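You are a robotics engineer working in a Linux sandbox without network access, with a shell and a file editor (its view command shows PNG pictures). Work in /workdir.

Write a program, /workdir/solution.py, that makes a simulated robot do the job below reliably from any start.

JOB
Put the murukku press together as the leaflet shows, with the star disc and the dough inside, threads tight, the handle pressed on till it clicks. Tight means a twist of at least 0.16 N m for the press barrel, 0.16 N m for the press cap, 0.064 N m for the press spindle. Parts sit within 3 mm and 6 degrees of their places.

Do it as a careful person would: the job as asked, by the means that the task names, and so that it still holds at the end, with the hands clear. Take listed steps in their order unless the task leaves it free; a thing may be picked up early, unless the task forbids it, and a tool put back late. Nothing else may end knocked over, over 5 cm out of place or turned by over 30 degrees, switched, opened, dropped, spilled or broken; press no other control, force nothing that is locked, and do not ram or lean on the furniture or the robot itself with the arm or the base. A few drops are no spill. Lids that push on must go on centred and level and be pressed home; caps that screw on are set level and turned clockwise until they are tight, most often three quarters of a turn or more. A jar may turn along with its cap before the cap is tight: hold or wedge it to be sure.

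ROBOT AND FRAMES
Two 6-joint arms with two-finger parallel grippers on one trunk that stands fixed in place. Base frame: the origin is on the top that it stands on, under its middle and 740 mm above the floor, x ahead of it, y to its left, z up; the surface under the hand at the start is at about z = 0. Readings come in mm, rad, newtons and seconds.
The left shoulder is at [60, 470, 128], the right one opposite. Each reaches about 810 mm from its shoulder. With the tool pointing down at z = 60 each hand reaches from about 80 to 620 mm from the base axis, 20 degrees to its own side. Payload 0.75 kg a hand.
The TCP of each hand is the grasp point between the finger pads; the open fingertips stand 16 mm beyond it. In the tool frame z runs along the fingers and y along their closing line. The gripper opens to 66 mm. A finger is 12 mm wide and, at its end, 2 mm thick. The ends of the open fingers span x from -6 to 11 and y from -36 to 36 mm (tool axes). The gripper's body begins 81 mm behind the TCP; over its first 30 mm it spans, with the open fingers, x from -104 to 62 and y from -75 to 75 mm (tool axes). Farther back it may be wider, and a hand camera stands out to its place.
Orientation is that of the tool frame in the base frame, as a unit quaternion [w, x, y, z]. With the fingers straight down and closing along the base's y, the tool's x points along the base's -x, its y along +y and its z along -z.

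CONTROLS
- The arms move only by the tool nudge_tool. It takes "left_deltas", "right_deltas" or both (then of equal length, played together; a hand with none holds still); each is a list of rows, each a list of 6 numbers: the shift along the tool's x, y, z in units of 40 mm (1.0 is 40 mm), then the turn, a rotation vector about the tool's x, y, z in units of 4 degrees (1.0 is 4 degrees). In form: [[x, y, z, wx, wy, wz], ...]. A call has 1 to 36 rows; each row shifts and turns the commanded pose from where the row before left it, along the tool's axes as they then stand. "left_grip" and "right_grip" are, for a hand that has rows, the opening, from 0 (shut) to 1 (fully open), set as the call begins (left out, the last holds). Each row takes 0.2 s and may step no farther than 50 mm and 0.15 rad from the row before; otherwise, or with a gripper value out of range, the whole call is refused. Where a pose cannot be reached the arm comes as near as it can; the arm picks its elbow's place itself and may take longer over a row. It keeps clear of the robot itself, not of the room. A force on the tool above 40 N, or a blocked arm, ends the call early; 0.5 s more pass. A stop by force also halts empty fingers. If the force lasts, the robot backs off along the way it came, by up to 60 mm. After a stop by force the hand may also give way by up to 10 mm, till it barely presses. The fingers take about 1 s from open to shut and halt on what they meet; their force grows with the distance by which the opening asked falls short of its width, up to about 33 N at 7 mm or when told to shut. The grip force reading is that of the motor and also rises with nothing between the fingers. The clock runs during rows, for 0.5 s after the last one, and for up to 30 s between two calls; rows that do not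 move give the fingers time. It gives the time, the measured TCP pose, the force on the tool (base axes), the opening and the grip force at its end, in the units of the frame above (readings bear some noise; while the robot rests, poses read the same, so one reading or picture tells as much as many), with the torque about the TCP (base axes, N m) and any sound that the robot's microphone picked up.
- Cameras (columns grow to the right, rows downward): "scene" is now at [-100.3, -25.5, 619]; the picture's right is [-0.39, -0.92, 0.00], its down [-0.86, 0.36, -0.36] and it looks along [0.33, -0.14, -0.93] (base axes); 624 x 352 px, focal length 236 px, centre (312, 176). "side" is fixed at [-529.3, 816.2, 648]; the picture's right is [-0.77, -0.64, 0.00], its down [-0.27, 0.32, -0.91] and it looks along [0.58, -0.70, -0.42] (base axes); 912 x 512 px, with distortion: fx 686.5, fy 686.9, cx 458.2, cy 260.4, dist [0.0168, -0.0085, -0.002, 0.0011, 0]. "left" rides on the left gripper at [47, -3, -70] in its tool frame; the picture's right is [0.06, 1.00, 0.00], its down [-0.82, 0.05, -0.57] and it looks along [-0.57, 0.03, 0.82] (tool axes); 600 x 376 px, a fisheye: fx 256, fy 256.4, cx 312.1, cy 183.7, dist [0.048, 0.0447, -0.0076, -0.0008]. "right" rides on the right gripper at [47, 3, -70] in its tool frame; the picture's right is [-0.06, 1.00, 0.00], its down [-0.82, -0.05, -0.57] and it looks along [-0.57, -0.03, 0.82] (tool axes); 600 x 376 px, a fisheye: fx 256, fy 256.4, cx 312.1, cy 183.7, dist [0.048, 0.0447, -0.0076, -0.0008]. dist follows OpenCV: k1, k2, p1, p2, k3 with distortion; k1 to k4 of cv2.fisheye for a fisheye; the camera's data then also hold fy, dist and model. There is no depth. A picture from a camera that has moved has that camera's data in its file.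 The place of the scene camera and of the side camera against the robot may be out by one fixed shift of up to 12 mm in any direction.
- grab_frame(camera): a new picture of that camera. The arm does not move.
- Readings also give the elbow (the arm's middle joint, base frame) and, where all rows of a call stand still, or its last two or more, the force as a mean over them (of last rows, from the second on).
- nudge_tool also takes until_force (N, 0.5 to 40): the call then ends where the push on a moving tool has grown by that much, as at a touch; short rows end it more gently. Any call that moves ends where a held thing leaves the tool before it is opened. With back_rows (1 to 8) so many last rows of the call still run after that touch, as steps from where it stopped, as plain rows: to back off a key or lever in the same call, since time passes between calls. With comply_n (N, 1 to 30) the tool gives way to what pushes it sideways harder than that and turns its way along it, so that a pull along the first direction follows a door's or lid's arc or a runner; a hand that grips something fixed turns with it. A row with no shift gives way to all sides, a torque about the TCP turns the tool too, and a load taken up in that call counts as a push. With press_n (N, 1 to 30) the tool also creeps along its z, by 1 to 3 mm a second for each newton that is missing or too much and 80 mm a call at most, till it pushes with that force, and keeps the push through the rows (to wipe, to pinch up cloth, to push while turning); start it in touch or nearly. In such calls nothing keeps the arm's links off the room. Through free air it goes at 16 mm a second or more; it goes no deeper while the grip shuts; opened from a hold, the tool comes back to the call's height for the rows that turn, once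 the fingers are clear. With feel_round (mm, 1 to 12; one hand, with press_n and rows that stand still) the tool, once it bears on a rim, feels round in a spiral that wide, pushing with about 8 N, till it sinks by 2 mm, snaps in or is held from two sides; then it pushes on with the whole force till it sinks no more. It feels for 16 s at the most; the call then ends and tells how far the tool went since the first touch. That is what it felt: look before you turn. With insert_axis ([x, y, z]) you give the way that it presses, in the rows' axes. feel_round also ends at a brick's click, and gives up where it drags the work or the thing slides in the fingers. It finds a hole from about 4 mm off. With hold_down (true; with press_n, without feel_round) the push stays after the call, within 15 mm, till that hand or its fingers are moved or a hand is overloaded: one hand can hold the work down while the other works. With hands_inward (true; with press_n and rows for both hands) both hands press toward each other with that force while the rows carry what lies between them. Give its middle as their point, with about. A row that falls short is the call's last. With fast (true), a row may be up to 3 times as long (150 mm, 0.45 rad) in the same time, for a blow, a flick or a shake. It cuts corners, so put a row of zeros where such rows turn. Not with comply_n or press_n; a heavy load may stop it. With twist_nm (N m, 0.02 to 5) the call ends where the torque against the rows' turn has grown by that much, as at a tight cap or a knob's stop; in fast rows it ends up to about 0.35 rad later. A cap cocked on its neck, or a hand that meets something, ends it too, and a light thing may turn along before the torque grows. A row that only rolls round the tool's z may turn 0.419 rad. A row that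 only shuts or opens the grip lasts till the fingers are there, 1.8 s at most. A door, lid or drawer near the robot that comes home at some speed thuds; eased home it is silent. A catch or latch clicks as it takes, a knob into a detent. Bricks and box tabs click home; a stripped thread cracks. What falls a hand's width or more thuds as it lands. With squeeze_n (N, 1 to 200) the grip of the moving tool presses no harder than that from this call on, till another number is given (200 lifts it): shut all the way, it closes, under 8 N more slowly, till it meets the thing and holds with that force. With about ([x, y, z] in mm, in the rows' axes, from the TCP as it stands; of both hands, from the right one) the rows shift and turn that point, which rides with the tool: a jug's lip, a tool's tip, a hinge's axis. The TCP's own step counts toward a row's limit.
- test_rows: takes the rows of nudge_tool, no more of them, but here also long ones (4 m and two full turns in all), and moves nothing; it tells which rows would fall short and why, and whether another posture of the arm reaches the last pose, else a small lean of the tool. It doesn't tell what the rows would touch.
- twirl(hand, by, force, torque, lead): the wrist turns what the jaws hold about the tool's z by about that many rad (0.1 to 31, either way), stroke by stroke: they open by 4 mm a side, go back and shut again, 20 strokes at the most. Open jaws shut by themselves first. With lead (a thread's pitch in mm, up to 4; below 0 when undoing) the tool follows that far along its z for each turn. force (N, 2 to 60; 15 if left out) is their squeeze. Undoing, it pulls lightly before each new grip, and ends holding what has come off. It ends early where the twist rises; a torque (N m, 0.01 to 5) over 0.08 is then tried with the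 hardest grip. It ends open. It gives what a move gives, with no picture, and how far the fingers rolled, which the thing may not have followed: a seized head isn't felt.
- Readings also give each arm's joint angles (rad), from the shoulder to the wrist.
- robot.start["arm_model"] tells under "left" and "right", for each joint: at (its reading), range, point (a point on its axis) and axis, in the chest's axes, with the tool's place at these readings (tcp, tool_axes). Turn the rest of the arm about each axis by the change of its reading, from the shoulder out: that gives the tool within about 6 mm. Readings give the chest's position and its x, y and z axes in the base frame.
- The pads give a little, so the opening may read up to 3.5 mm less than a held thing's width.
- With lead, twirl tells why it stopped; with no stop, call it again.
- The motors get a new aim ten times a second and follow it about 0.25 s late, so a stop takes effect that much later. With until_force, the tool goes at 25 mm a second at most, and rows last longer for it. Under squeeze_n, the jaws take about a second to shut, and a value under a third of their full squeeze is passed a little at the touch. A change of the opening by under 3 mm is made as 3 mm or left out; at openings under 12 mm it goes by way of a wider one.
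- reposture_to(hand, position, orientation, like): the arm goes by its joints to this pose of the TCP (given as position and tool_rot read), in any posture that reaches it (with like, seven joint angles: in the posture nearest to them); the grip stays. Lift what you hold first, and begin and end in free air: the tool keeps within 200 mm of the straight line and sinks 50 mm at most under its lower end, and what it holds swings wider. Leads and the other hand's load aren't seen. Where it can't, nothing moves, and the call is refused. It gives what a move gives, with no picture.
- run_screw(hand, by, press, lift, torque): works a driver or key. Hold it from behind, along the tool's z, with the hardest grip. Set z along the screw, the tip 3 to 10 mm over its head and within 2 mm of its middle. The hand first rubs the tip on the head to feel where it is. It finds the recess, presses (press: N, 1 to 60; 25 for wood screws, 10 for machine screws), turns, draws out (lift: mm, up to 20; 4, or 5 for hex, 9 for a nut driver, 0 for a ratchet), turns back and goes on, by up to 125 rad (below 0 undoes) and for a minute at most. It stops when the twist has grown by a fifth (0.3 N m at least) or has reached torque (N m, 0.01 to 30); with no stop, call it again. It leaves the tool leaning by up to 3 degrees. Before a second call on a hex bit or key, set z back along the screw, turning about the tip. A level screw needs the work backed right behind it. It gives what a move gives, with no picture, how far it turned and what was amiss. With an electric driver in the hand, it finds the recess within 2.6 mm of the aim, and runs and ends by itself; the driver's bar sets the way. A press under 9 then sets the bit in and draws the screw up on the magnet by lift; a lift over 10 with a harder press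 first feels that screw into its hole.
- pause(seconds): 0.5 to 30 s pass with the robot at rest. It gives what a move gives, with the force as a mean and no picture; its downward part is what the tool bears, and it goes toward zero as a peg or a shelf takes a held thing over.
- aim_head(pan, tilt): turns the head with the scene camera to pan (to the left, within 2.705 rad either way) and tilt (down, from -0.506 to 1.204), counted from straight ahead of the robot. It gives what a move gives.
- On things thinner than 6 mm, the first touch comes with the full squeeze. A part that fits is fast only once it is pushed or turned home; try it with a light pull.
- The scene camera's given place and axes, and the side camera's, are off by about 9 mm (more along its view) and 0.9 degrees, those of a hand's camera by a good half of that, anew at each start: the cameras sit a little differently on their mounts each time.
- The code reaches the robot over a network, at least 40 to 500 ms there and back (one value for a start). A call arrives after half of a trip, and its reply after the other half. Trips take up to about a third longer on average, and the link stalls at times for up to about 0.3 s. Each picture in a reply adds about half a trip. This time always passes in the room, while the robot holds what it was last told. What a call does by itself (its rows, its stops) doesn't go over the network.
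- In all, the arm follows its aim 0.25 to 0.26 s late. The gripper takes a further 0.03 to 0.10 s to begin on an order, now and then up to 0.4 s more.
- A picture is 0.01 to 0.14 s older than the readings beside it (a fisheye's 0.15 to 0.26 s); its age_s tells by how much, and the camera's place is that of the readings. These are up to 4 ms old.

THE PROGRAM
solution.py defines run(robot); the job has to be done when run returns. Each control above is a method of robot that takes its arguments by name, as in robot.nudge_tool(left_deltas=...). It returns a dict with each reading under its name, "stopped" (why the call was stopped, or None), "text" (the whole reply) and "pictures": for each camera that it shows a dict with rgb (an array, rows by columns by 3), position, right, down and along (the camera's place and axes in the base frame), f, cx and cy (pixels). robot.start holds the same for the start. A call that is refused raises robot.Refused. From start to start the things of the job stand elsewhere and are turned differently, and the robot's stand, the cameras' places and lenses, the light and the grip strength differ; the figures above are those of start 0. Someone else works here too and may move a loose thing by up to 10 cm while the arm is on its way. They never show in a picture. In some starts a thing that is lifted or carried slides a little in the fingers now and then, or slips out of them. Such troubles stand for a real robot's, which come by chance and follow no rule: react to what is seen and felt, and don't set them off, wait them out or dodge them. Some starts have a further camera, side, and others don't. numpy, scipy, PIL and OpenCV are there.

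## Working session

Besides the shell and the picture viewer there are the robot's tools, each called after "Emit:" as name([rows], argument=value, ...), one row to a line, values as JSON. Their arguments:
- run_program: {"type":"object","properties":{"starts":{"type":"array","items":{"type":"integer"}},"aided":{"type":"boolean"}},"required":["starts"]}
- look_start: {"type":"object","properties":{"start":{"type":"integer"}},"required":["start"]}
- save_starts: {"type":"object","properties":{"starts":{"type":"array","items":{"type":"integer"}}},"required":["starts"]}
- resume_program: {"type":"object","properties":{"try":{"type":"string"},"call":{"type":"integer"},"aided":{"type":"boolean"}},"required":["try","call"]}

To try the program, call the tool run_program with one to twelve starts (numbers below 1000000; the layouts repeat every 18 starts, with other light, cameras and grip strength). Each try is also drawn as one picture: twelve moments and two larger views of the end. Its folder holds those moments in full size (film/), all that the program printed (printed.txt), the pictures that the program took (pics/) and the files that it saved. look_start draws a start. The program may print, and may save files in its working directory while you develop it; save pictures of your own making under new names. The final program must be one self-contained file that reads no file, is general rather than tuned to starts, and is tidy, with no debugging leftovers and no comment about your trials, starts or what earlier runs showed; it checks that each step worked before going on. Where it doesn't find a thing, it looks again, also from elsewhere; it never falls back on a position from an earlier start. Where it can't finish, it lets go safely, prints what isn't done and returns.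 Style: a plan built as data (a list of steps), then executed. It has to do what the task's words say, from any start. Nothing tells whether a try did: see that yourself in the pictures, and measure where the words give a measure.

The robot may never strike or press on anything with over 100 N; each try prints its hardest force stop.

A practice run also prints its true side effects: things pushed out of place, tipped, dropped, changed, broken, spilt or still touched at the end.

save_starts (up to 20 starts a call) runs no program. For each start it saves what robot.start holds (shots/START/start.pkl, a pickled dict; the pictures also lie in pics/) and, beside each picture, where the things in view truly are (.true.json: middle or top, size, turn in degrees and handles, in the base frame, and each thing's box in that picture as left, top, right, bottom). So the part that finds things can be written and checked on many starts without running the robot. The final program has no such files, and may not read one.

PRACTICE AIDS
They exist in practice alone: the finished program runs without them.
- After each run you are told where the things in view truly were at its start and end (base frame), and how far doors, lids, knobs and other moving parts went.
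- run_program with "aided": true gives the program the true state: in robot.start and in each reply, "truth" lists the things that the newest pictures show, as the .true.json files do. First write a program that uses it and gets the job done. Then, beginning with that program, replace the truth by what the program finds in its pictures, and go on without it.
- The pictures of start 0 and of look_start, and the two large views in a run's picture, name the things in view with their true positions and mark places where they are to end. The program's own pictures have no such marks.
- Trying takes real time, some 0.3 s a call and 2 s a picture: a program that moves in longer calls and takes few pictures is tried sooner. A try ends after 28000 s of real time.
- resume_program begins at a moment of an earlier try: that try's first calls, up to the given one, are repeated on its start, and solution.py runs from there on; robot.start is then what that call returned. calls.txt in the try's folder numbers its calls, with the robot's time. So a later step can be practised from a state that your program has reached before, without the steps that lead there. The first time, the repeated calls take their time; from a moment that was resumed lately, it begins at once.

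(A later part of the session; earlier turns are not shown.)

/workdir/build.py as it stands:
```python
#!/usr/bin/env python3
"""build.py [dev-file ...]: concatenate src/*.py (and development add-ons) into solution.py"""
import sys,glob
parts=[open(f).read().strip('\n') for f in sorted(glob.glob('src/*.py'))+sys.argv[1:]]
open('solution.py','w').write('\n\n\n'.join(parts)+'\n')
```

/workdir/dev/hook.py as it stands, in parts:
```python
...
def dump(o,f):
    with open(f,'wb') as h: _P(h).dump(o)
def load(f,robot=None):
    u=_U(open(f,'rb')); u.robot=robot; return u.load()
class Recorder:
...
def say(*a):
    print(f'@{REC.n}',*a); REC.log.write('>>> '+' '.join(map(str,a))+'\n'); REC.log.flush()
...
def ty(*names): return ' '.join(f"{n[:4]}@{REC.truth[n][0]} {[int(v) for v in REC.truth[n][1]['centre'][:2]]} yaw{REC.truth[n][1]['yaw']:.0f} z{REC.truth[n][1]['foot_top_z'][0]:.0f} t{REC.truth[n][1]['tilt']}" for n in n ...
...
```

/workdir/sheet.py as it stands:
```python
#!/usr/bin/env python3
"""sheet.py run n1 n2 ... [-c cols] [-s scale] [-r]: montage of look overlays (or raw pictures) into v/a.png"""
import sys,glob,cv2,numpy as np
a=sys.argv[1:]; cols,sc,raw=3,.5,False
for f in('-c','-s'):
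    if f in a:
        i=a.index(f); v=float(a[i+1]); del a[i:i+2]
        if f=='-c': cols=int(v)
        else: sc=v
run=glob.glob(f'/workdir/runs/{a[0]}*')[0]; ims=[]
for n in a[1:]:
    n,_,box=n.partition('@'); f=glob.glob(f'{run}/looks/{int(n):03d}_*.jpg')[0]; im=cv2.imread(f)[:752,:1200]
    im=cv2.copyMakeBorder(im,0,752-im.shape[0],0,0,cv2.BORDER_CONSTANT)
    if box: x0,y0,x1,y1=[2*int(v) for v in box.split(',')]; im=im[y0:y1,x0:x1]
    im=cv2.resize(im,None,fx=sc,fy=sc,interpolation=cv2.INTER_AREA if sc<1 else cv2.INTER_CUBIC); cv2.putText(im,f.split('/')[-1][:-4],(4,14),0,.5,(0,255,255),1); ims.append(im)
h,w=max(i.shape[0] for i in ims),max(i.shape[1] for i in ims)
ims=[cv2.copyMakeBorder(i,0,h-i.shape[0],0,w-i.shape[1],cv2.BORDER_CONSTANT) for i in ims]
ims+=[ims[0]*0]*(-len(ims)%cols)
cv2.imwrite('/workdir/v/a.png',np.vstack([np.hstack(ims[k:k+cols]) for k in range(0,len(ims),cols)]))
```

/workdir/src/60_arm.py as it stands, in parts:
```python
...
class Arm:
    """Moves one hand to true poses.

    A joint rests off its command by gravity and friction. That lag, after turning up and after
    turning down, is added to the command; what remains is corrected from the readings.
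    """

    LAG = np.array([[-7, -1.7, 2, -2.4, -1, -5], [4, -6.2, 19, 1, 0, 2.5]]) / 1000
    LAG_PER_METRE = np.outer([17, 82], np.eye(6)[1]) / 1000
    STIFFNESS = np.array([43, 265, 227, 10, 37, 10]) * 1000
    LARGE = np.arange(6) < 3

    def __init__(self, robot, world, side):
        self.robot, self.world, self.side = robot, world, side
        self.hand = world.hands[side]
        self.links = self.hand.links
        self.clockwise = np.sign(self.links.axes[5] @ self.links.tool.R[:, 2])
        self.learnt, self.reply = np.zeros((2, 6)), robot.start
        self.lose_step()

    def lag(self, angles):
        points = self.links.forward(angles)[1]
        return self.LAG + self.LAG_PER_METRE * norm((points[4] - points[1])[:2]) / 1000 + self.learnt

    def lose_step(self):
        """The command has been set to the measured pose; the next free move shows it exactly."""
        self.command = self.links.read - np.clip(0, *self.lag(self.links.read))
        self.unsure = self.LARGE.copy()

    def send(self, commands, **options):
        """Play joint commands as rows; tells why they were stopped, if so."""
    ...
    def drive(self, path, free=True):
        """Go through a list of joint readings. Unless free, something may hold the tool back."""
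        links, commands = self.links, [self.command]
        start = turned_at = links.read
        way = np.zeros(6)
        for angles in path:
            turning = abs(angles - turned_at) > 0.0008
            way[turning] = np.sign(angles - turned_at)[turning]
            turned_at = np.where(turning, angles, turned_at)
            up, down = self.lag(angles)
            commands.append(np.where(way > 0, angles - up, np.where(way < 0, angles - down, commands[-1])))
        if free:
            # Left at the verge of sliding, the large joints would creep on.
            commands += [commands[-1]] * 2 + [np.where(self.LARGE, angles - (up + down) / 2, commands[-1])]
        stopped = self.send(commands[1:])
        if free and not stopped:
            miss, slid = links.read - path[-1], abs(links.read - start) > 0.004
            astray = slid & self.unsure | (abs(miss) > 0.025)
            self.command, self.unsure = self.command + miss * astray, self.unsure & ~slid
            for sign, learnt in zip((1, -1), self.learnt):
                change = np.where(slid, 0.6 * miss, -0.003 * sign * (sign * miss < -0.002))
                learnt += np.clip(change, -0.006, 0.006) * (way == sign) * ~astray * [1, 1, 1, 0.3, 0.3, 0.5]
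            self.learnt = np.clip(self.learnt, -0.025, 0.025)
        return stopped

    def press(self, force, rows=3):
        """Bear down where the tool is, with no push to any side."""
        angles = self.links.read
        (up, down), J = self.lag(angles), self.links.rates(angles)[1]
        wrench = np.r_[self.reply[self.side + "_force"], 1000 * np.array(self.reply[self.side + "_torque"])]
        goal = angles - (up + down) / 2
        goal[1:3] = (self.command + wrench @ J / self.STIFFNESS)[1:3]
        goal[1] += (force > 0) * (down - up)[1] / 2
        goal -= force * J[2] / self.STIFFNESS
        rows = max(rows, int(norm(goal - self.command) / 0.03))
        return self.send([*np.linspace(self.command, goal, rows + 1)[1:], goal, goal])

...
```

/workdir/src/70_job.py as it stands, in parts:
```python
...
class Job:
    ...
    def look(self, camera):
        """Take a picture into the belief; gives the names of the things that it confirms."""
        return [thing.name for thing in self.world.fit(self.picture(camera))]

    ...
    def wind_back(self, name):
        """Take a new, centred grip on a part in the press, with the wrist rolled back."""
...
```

```bash
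cd /workdir && python3 - <<'E'
import pickle,numpy as np,glob
np.set_printoptions(linewidth=220,suppress=True,precision=1)
for f in sorted(glob.glob('runs/021_*/kicks.pkl')):
    D=pickle.load(open(f,'rb')); print(f)
    for b in range(0,len(D),14):
        d=D[b:b+14]; o=f'{d[0][0][0]} {d[0][1]} kick {d[0][3]:.3f} rows {d[0][4]}'
        for j in d[0][2]:
            w=np.array([x[5][j] for x in d]); e=1000*np.array([x[8][j]-x[6][j] for x in d]); u,v=e[w>0],e[w<0]
            o+=f' | j{j} up {u.mean():5.1f} dn {v.mean():5.1f} sd {np.r_[u-u.mean(),v-v.mean()].std():3.1f}'
        print(o)
E
```

```text
runs/021_start1/kicks.pkl
r (180, -300, 150) kick 0.000 rows 1 | j3 up  -1.9 dn   0.3 sd 2.3 | j4 up  -5.4 dn  -2.3 sd 2.3 | j5 up  -3.6 dn   2.3 sd 1.9
r (180, -300, 150) kick 0.010 rows 1 | j3 up  -5.2 dn   0.9 sd 2.3 | j4 up  -9.2 dn  -4.9 sd 1.9 | j5 up  -0.7 dn   4.7 sd 3.6
r (180, -300, 150) kick 0.016 rows 1 | j3 up  -4.7 dn   0.8 sd 2.1 | j4 up  -9.4 dn  -6.4 sd 1.3 | j5 up  -2.6 dn   5.7 sd 4.5
r (180, -300, 150) kick 0.016 rows 3 | j3 up  -4.3 dn   0.9 sd 2.0 | j4 up -10.9 dn  -7.2 sd 2.8 | j5 up  -5.3 dn   3.9 sd 2.5
r (180, -300, 150) kick 0.030 rows 1 | j3 up  -3.6 dn   1.7 sd 1.7 | j4 up -11.4 dn  -9.7 sd 3.3 | j5 up  -5.9 dn   6.2 sd 3.3
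r (180, -300, 150) kick 0.000 rows 1 | j0 up   0.1 dn   3.6 sd 1.9 | j1 up   6.0 dn   9.6 sd 2.9 | j2 up   8.1 dn  12.6 sd 2.1
r (180, -300, 150) kick 0.020 rows 1 | j0 up  -5.5 dn   5.5 sd 4.3 | j1 up   3.5 dn  11.4 sd 2.1 | j2 up   1.6 dn  16.4 sd 2.3
r (180, -300, 150) kick 0.020 rows 3 | j0 up  -5.7 dn   6.4 sd 2.7 | j1 up   3.1 dn  13.4 sd 2.7 | j2 up   0.2 dn  15.5 sd 2.0
r (110, -60, 240) kick 0.000 rows 1 | j3 up  -3.7 dn  -2.9 sd 2.8 | j4 up  -3.2 dn  -2.6 sd 1.8 | j5 up  -5.0 dn  -1.6 sd 1.5
r (110, -60, 240) kick 0.010 rows 1 | j3 up  -4.5 dn  -2.1 sd 1.9 | j4 up  -5.8 dn  -2.2 sd 2.7 | j5 up  -5.4 dn   1.7 sd 2.3
r (110, -60, 240) kick 0.016 rows 1 | j3 up  -5.1 dn  -0.9 sd 0.9 | j4 up  -7.9 dn   0.3 sd 3.2 | j5 up  -4.2 dn   4.3 sd 2.4
r (110, -60, 240) kick 0.016 rows 3 | j3 up  -5.4 dn   0.5 sd 1.7 | j4 up  -9.8 dn  -3.3 sd 3.2 | j5 up  -6.1 dn   2.3 sd 1.8
r (110, -60, 240) kick 0.030 rows 1 | j3 up  -6.8 dn  -2.6 sd 2.2 | j4 up -10.0 dn  -5.9 sd 3.6 | j5 up  -7.3 dn   3.5 sd 2.0
r (110, -60, 240) kick 0.000 rows 1 | j0 up  -4.3 dn   0.4 sd 2.3 | j1 up  15.6 dn  19.6 sd 2.3 | j2 up   9.9 dn  14.8 sd 3.6
r (110, -60, 240) kick 0.020 rows 1 | j0 up  -5.5 dn   7.5 sd 2.8 | j1 up   7.8 dn  23.4 sd 3.3 | j2 up   8.7 dn  19.8 sd 4.9
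r (110, -60, 240) kick 0.020 rows 3 | j0 up  -5.4 dn   7.1 sd 1.0 | j1 up   6.0 dn  24.9 sd 2.5 | j2 up   8.7 dn  21.7 sd 3.3
l (120, 40, 160) kick 0.000 rows 1 | j3 up -10.1 dn  -5.7 sd 1.9 | j4 up  -4.2 dn  -3.2 sd 2.6 | j5 up   1.3 dn   4.5 sd 2.8
l (120, 40, 160) kick 0.010 rows 1 | j3 up -11.9 dn  -6.1 sd 1.7 | j4 up  -3.5 dn   0.9 sd 3.3 | j5 up   0.3 dn   7.9 sd 2.2
l (120, 40, 160) kick 0.016 rows 1 | j3 up -12.4 dn  -4.4 sd 1.9 | j4 up  -5.0 dn  -0.5 sd 3.0 | j5 up  -0.1 dn   9.2 sd 2.3
l (120, 40, 160) kick 0.016 rows 3 | j3 up -12.1 dn  -7.3 sd 1.6 | j4 up  -4.3 dn  -1.9 sd 3.1 | j5 up   1.5 dn  12.4 sd 3.1
l (120, 40, 160) kick 0.030 rows 1 | j3 up -13.6 dn  -8.2 sd 2.3 | j4 up  -4.1 dn  -1.6 sd 3.2 | j5 up   5.0 dn  12.6 sd 2.3
l (120, 40, 160) kick 0.000 rows 1 | j0 up   4.0 dn   7.8 sd 2.6 | j1 up  15.3 dn  19.6 sd 2.7 | j2 up   9.1 dn  12.4 sd 3.1
l (120, 40, 160) kick 0.020 rows 1 | j0 up  -0.8 dn   9.3 sd 1.8 | j1 up   8.0 dn  22.4 sd 1.6 | j2 up  11.3 dn  22.4 sd 3.7
l (120, 40, 160) kick 0.020 rows 3 | j0 up  -2.8 dn   8.1 sd 1.5 | j1 up   7.5 dn  24.9 sd 2.5 | j2 up   8.8 dn  17.8 sd 4.8
runs/021_start2/kicks.pkl
r (180, -300, 150) kick 0.000 rows 1 | j3 up  -4.7 dn  -1.5 sd 1.9 | j4 up  -6.9 dn  -6.0 sd 2.1 | j5 up  -3.7 dn   1.7 sd 2.2
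r (180, -300, 150) kick 0.010 rows 1 | j3 up  -5.6 dn   0.2 sd 2.4 | j4 up -10.0 dn  -5.1 sd 1.8 | j5 up  -1.7 dn   2.3 sd 5.1
r (180, -300, 150) kick 0.016 rows 1 | j3 up  -6.9 dn  -1.6 sd 1.8 | j4 up  -9.8 dn  -8.1 sd 3.3 | j5 up  -3.2 dn   1.8 sd 4.9
r (180, -300, 150) kick 0.016 rows 3 | j3 up  -4.2 dn  -0.7 sd 2.4 | j4 up -12.3 dn -10.5 sd 3.2 | j5 up  -6.1 dn   1.8 sd 3.6
r (180, -300, 150) kick 0.030 rows 1 | j3 up  -5.2 dn  -0.9 sd 2.4 | j4 up -12.0 dn  -9.4 sd 2.4 | j5 up  -2.6 dn   3.5 sd 4.8
r (180, -300, 150) kick 0.000 rows 1 | j0 up  -0.2 dn   3.7 sd 2.0 | j1 up  10.5 dn  13.8 sd 1.5 | j2 up   9.4 dn  13.9 sd 2.0
r (180, -300, 150) kick 0.020 rows 1 | j0 up  -5.5 dn   3.2 sd 3.2 | j1 up   9.1 dn  18.0 sd 3.3 | j2 up   4.1 dn  19.2 sd 2.4
r (180, -300, 150) kick 0.020 rows 3 | j0 up  -5.6 dn   2.4 sd 2.8 | j1 up   7.6 dn  16.1 sd 2.1 | j2 up   5.2 dn  22.2 sd 2.0
r (110, -60, 240) kick 0.000 rows 1 | j3 up  -6.0 dn  -3.1 sd 2.8 | j4 up  -8.0 dn  -7.4 sd 3.0 | j5 up  -4.1 dn  -1.1 sd 1.9
r (110, -60, 240) kick 0.010 rows 1 | j3 up  -6.6 dn   1.1 sd 1.7 | j4 up -15.2 dn  -7.7 sd 2.7 | j5 up  -7.3 dn   0.1 sd 1.5
r (110, -60, 240) kick 0.016 rows 1 | j3 up  -4.6 dn  -1.5 sd 2.2 | j4 up -16.1 dn -10.1 sd 3.0 | j5 up  -7.2 dn   2.2 sd 1.9
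r (110, -60, 240) kick 0.016 rows 3 | j3 up  -4.5 dn  -0.6 sd 2.4 | j4 up -14.7 dn -12.8 sd 2.8 | j5 up  -6.9 dn   1.2 sd 2.7
r (110, -60, 240) kick 0.030 rows 1 | j3 up  -6.1 dn  -0.8 sd 2.1 | j4 up -15.6 dn  -9.0 sd 3.1 | j5 up  -6.8 dn   2.9 sd 2.4
r (110, -60, 240) kick 0.000 rows 1 | j0 up  -2.9 dn   1.1 sd 2.4 | j1 up  18.6 dn  22.9 sd 2.5 | j2 up  19.9 dn  25.9 sd 3.9
r (110, -60, 240) kick 0.020 rows 1 | j0 up  -7.2 dn   2.5 sd 2.0 | j1 up   8.0 dn  25.9 sd 4.5 | j2 up  14.0 dn  29.5 sd 4.8
r (110, -60, 240) kick 0.020 rows 3 | j0 up  -4.5 dn   5.0 sd 2.6 | j1 up   5.4 dn  23.6 sd 2.6 | j2 up  19.9 dn  31.2 sd 4.3
l (120, 40, 160) kick 0.000 rows 1 | j3 up -11.8 dn  -7.5 sd 2.1 | j4 up  -2.6 dn  -0.2 sd 3.3 | j5 up   2.2 dn   5.2 sd 2.8
l (120, 40, 160) kick 0.010 rows 1 | j3 up -11.0 dn  -5.7 sd 2.8 | j4 up  -4.0 dn   0.3 sd 2.8 | j5 up  -0.7 dn   8.2 sd 1.3
l (120, 40, 160) kick 0.016 rows 1 | j3 up -10.7 dn  -5.4 sd 1.5 | j4 up  -5.2 dn  -2.9 sd 3.5 | j5 up  -2.2 dn   7.1 sd 2.7
l (120, 40, 160) kick 0.016 rows 3 | j3 up -13.9 dn  -6.2 sd 1.6 | j4 up  -9.2 dn  -4.8 sd 3.7 | j5 up  -0.6 dn   9.5 sd 2.1
l (120, 40, 160) kick 0.030 rows 1 | j3 up -12.5 dn  -8.3 sd 2.3 | j4 up  -7.7 dn  -4.9 sd 3.3 | j5 up  -2.6 dn  11.5 sd 2.6
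l (120, 40, 160) kick 0.000 rows 1 | j0 up  -1.1 dn   2.6 sd 2.5 | j1 up  15.9 dn  20.6 sd 2.7 | j2 up  11.6 dn  15.7 sd 2.1
l (120, 40, 160) kick 0.020 rows 1 | j0 up  -6.8 dn   1.1 sd 2.2 | j1 up  10.8 dn  25.9 sd 3.0 | j2 up   4.7 dn  20.4 sd 3.5
l (120, 40, 160) kick 0.020 rows 3 | j0 up  -7.2 dn   4.5 sd 2.0 | j1 up   6.8 dn  26.3 sd 2.6 | j2 up   8.8 dn  21.6 sd 5.1
```

```bash
cd /workdir && python3 - <<'E'
s=open('src/60_arm.py').read()
s=s.replace('''    LAG = np.array([[-7, -1.7, 2, -2.4, -1, -5], [4, -6.2, 19, 1, 0, 2.5]]) / 1000
    LAG_PER_METRE = np.outer([17, 82], np.eye(6)[1]) / 1000
''','''    LAG = np.array([[-5.5, 3, 4, -2, -1.5, -3.5], [5.5, 0, 17, 2, 1.5, 3.5]]) / 1000
    LAG_PER_METRE = np.outer([10, 55], np.eye(6)[1]) / 1000
''')
s=s.replace("        self.learnt, self.reply = np.zeros((2, 6)), robot.start\n","        self.reply = robot.start\n")
s=s.replace(" / 1000 + self.learnt\n"," / 1000\n")
s=s.replace('''        """The command has been set to the measured pose; the next free move shows it exactly."""
        self.command = self.links.read - np.clip(0, *self.lag(self.links.read))
        self.unsure = self.LARGE.copy()
''','''        """The command has been set to the measured pose; the next free moves show it more exactly."""
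        self.command = self.links.read - np.clip(0, *self.lag(self.links.read))
''')
old=s[s.index("            miss, slid = links.read"):s.index("        return stopped\n\n    def press")]
s=s.replace(old,'''            miss = links.read - path[-1]
            trust = np.where((abs(links.read - start) > 0.03) | (abs(miss) > 0.012), 0.85, 0.6)
            self.command = self.command + miss * trust * (way != 0)
''')
s=s.replace("goal[1] += (force > 0) * (down - up)[1] / 2","goal[1] += (force > 0 and wrench[2] < 2) * (down - up)[1] / 2")
open('src/60_arm.py','w').write(s)
E
cat > dev/e6.py <<'E'
def run(robot):
    global REC
    REC=robot=Recorder(robot)
    try:
        job=load('/workdir/runs/018_start1/state_398.pkl',robot); W=job.world; L,R=job.arms['left'],job.arms['right']; REC.n=398
        job.wind_back('spindle'); R.press(6); a0=R.links.read[5]; print([k for k in R.reply])
        for k in range(14):
            R.send([R.command+0.02*np.eye(6)[5]]*3); print(k,f"{R.links.read[5]-a0:.3f}",R.reply['right_torque'][2],end=' | ')
            if 'crack' in R.reply['text']: break
        job.look('right'); say(ty('spindle','cap','ring'))
    finally:
        _pk.dump(REC.calls,open('calls.pkl','wb'))
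E
./build.py dev/hook.py dev/e6.py; python3 sheet.py 015_start1 $(grep -B12 "put_in dough" runs/015_start1/calls.log | grep LOOK | sed 's/.*looks.//; s/_.*//') $(grep -B12 "put_in piston" runs/015_start1/calls.log | grep LOOK | sed 's/.*looks.//; s/_.*//')  $(grep -B12 "put_in disc" runs/015_start1/calls.log | grep LOOK | sed 's/.*looks.//; s/_.*//') -c 2 -s .5; grep -B12 -E "put_in (dough|piston|disc)" runs/015_start1/calls.log | grep -E "LOOK|>>>"
```

```text
   LOOK looks/036_left d=[0.1 0.2 0. ][-0.1  0.1 -0. ] disc:0.92[,2.7,1.1,-0.7] ring:0.72[2.5,1.2,0.2] MISS []
>>> bring disc  est[-0.2  0.7 26.7] t0.1 own[-0.5 -0.2  9.7] | disc@36 [112, -11] yaw-35 z28 t0 ring@36 [113, -11] yaw-106 z0 t0
   LOOK looks/039_left d=[0.3 0.4 0. ][-0.1  0.1 -0. ] disc:0.95[,2.2,2.3,-0.7] ring:0.64[2.6,1.,0.1] MISS []
   LOOK looks/044_left d=[ 1.1  0.1 -0.2][-0.  -0.1  0.1] disc:1.00[,3.7,2.1,-0.4] ring:0.97[3.9,1.5,0.2] spinH:1.00 MISS []
>>> put_in disc  est[0.5 0.3 4. ] t1.5 own[0.5 0.3 4. ] | disc@44 [113, -11] yaw-33 z4 t0 ring@44 [113, -11] yaw-106 z0 t0
   LOOK looks/162_left d=[-0.2 -0.1  0.1][-0.1  0.   0. ] doug:0.45[,4.2,0.1,-1.9] cap:0.69[,4.5,1.8,-0.1] spinH:1.00 spin:0.87[,4.4,2.2,-1.7] barr:0.58[,4.,,2.1,-2.9] ring:0.85[3.6,2.1,0.5] hand:0.91[,4.,,2.7,-0.,] MISS []
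>>> bring dough  est[ -0.2  -0.4 114.6] t0.2 own[-1.2 -0.6 73.8] | doug@162 [107, -13] yaw-111 z116 t2 ring@162 [107, -15] yaw-115 z0 t0
   LOOK looks/165_left d=[ 0.3 -0.4 -0.7][0.1 0.  0. ] spinH:1.00 cap:0.80[,4.5,1.8,-0.1] spin:0.88[,4.3,2.2,-1.8] doug:0.46[,3.9,-0.,-2.3] ring:0.79[3.5,0.2,0.5] barr:0.69[,3.8,0.3,-2.9] MISS []
   LOOK looks/170_left d=[-0.3 -0.  -0.7][-0.  0. -0.] spinH:1.00 cap:0.75[,4.5,1.8,-0.1] barr:0.89[,4.2,2.4,-2.8] spin:0.83[,4.3,2.2,-1.8] hand:0.91[,3.9,2.7,-0.,] ring:0.88[3.8,2.3,0.5] MISS ['dough']
>>> put_in dough  est[0. 0. 7.] t0.2 own[0. 0. 7.] | doug@170 [110, -14] yaw-106 z7 t0 ring@170 [107, -14] yaw-115 z0 t0
   LOOK looks/194_right d=[ 0.1  0.  -0.3][-0.1  0.1  0. ] pist:0.82[,2.9,1.3,-1.9] barr:0.78[,3.5,2.4,-2.6] ring:0.92[3.2,2.2,0.5] MISS []
>>> bring piston  est[  0.1  -0.6 114.1] t0.6 own[ 0.8  0.  44.2] | pist@194 [108, -13] yaw-89 z116 t0 ring@194 [107, -14] yaw-115 z0 t0
   LOOK looks/197_right d=[-0.  -0.   0.9][-0.1  0.1  0. ] barr:0.72[,3.6,2.4,-2.8] pist:0.62[,2.1,1.7,-0.2] ring:0.99[3.2,2.2,0.5] MISS []
   LOOK looks/202_right d=[0.1 0.  0.6][ 0. -0.  0.] pist:0.82[,2.9,2.,-0.3] barr:0.82[,2.8,1.6,-2.8] MISS []
>>> put_in piston  est[-0.2  0.8 76.7] t1.2 own[-0.2  0.8 76.7] | pist@202 [106, -14] yaw-90 z77 t0 ring@202 [107, -14] yaw-115 z0 t0
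```

Emit:
resume_program(try="018_start1", call=398, aided=true)

```text
start 1: the program ran to its end; ended at 822 s after 28 calls; force stops 0; side effects: mp spindle is still touched; mp ring is still touched; picture: runs/022_start1/film.png
truly, at the start (base frame, mm): press foot ring middle [113.0, -11.0, 12.0], turned -106.0 degrees; star disc middle [30.0, 237.0, 28.0], turned -95.0 degrees; roll of dough middle [325.0, 175.0, 40.0], turned -81.0 degrees; press piston middle [40.0, -187.0, 16.0], turned -79.0 degrees; press barrel middle [223.0, 17.0, 53.0], turned -96.0 degrees; press cap middle [67.0, -269.0, 13.0], turned -88.0 degrees; press spindle middle [159.0, -195.0, 63.0], turned -78.0 degrees; press handle middle [183.0, -308.0, 28.0], turned -78.0 degrees; murukku press leaflet middle [416.0, -160.0, 133.0], turned -96.0 degrees; steel saucer middle [325.0, 175.0, 6.0], turned -81.0 degrees; spindle holder middle [175.0, -268.0, 19.0], turned -78.0 degrees; ribbon disc middle [23.0, 154.0, 28.0], turned -95.0 degrees; disc holder middle [30.0, 237.0, 13.0], turned -95.0 degrees; fine-hole disc middle [37.0, 319.0, 28.0], turned -95.0 degrees
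truly, at the end (base frame, mm): press foot ring middle [103.0, -7.0, 12.0], turned -128.0 degrees; press barrel middle [103.0, -8.0, 60.0], turned -128.0 degrees; press cap middle [103.0, -8.0, 115.0], turned -89.0 degrees; press spindle middle [103.0, -8.0, 160.0], turned 104.0 degrees; press handle middle [183.0, -308.0, 28.0], turned -78.0 degrees; ribbon disc middle [23.0, 154.0, 28.0], turned -95.0 degrees; steel saucer middle [325.0, 175.0, 6.0], turned -81.0 degrees; disc holder middle [30.0, 237.0, 13.0], turned -95.0 degrees; spindle holder middle [175.0, -268.0, 19.0], turned -78.0 degrees; fine-hole disc middle [37.0, 319.0, 28.0], turned -95.0 degrees; murukku press leaflet middle [416.0, -160.0, 133.0], turned -96.0 degrees
@410 wind_back spindle  est[ -0.1   0.1 108. ] t0.2 own[ -0.1   0.1 108. ] | spin@410 [102, -8] yaw108 z109 t0 ring@410 [103, -8] yaw-125 z0 t0
['stopped', 'text', 'time_s', 'left_position', 'left_tool_rot', 'left_force', 'left_mean force', 'left_torque', 'left_width', 'left_gripper_force', 'left_joint angles', 'left_elbow', 'right_position', 'right_tool_rot', 'right_force', 'right_mean force', 'right_torque', 'right_width', 'right_gripper_force', 'right_joint angles', 'right_elbow', "right joints allow a turn about the tool's z of", 'chest position', 'chest axes', 'head pan, tilt', 'truth', 'pictures']
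0 0.011 0.15 | 1 0.030 0.14 | 2 0.058 0.12 | 3 0.075 0.14 | 4 0.091 0.15 | 5 0.110 0.15 | 6 0.133 0.13 | 7 0.147 0.2 | 8 0.171 0.27 | 9 0.183 0.25 | 10 0.208 0.3 | 11 0.227 0.29 | 12 0.246 0.32 | 13 0.265 0.3 | @426 spin@426 [103, -8] yaw104 z109 t0 cap@426 [103, -8] yaw-89 z102 t0 ring@426 [103, -7] yaw-128 z0 t0
```

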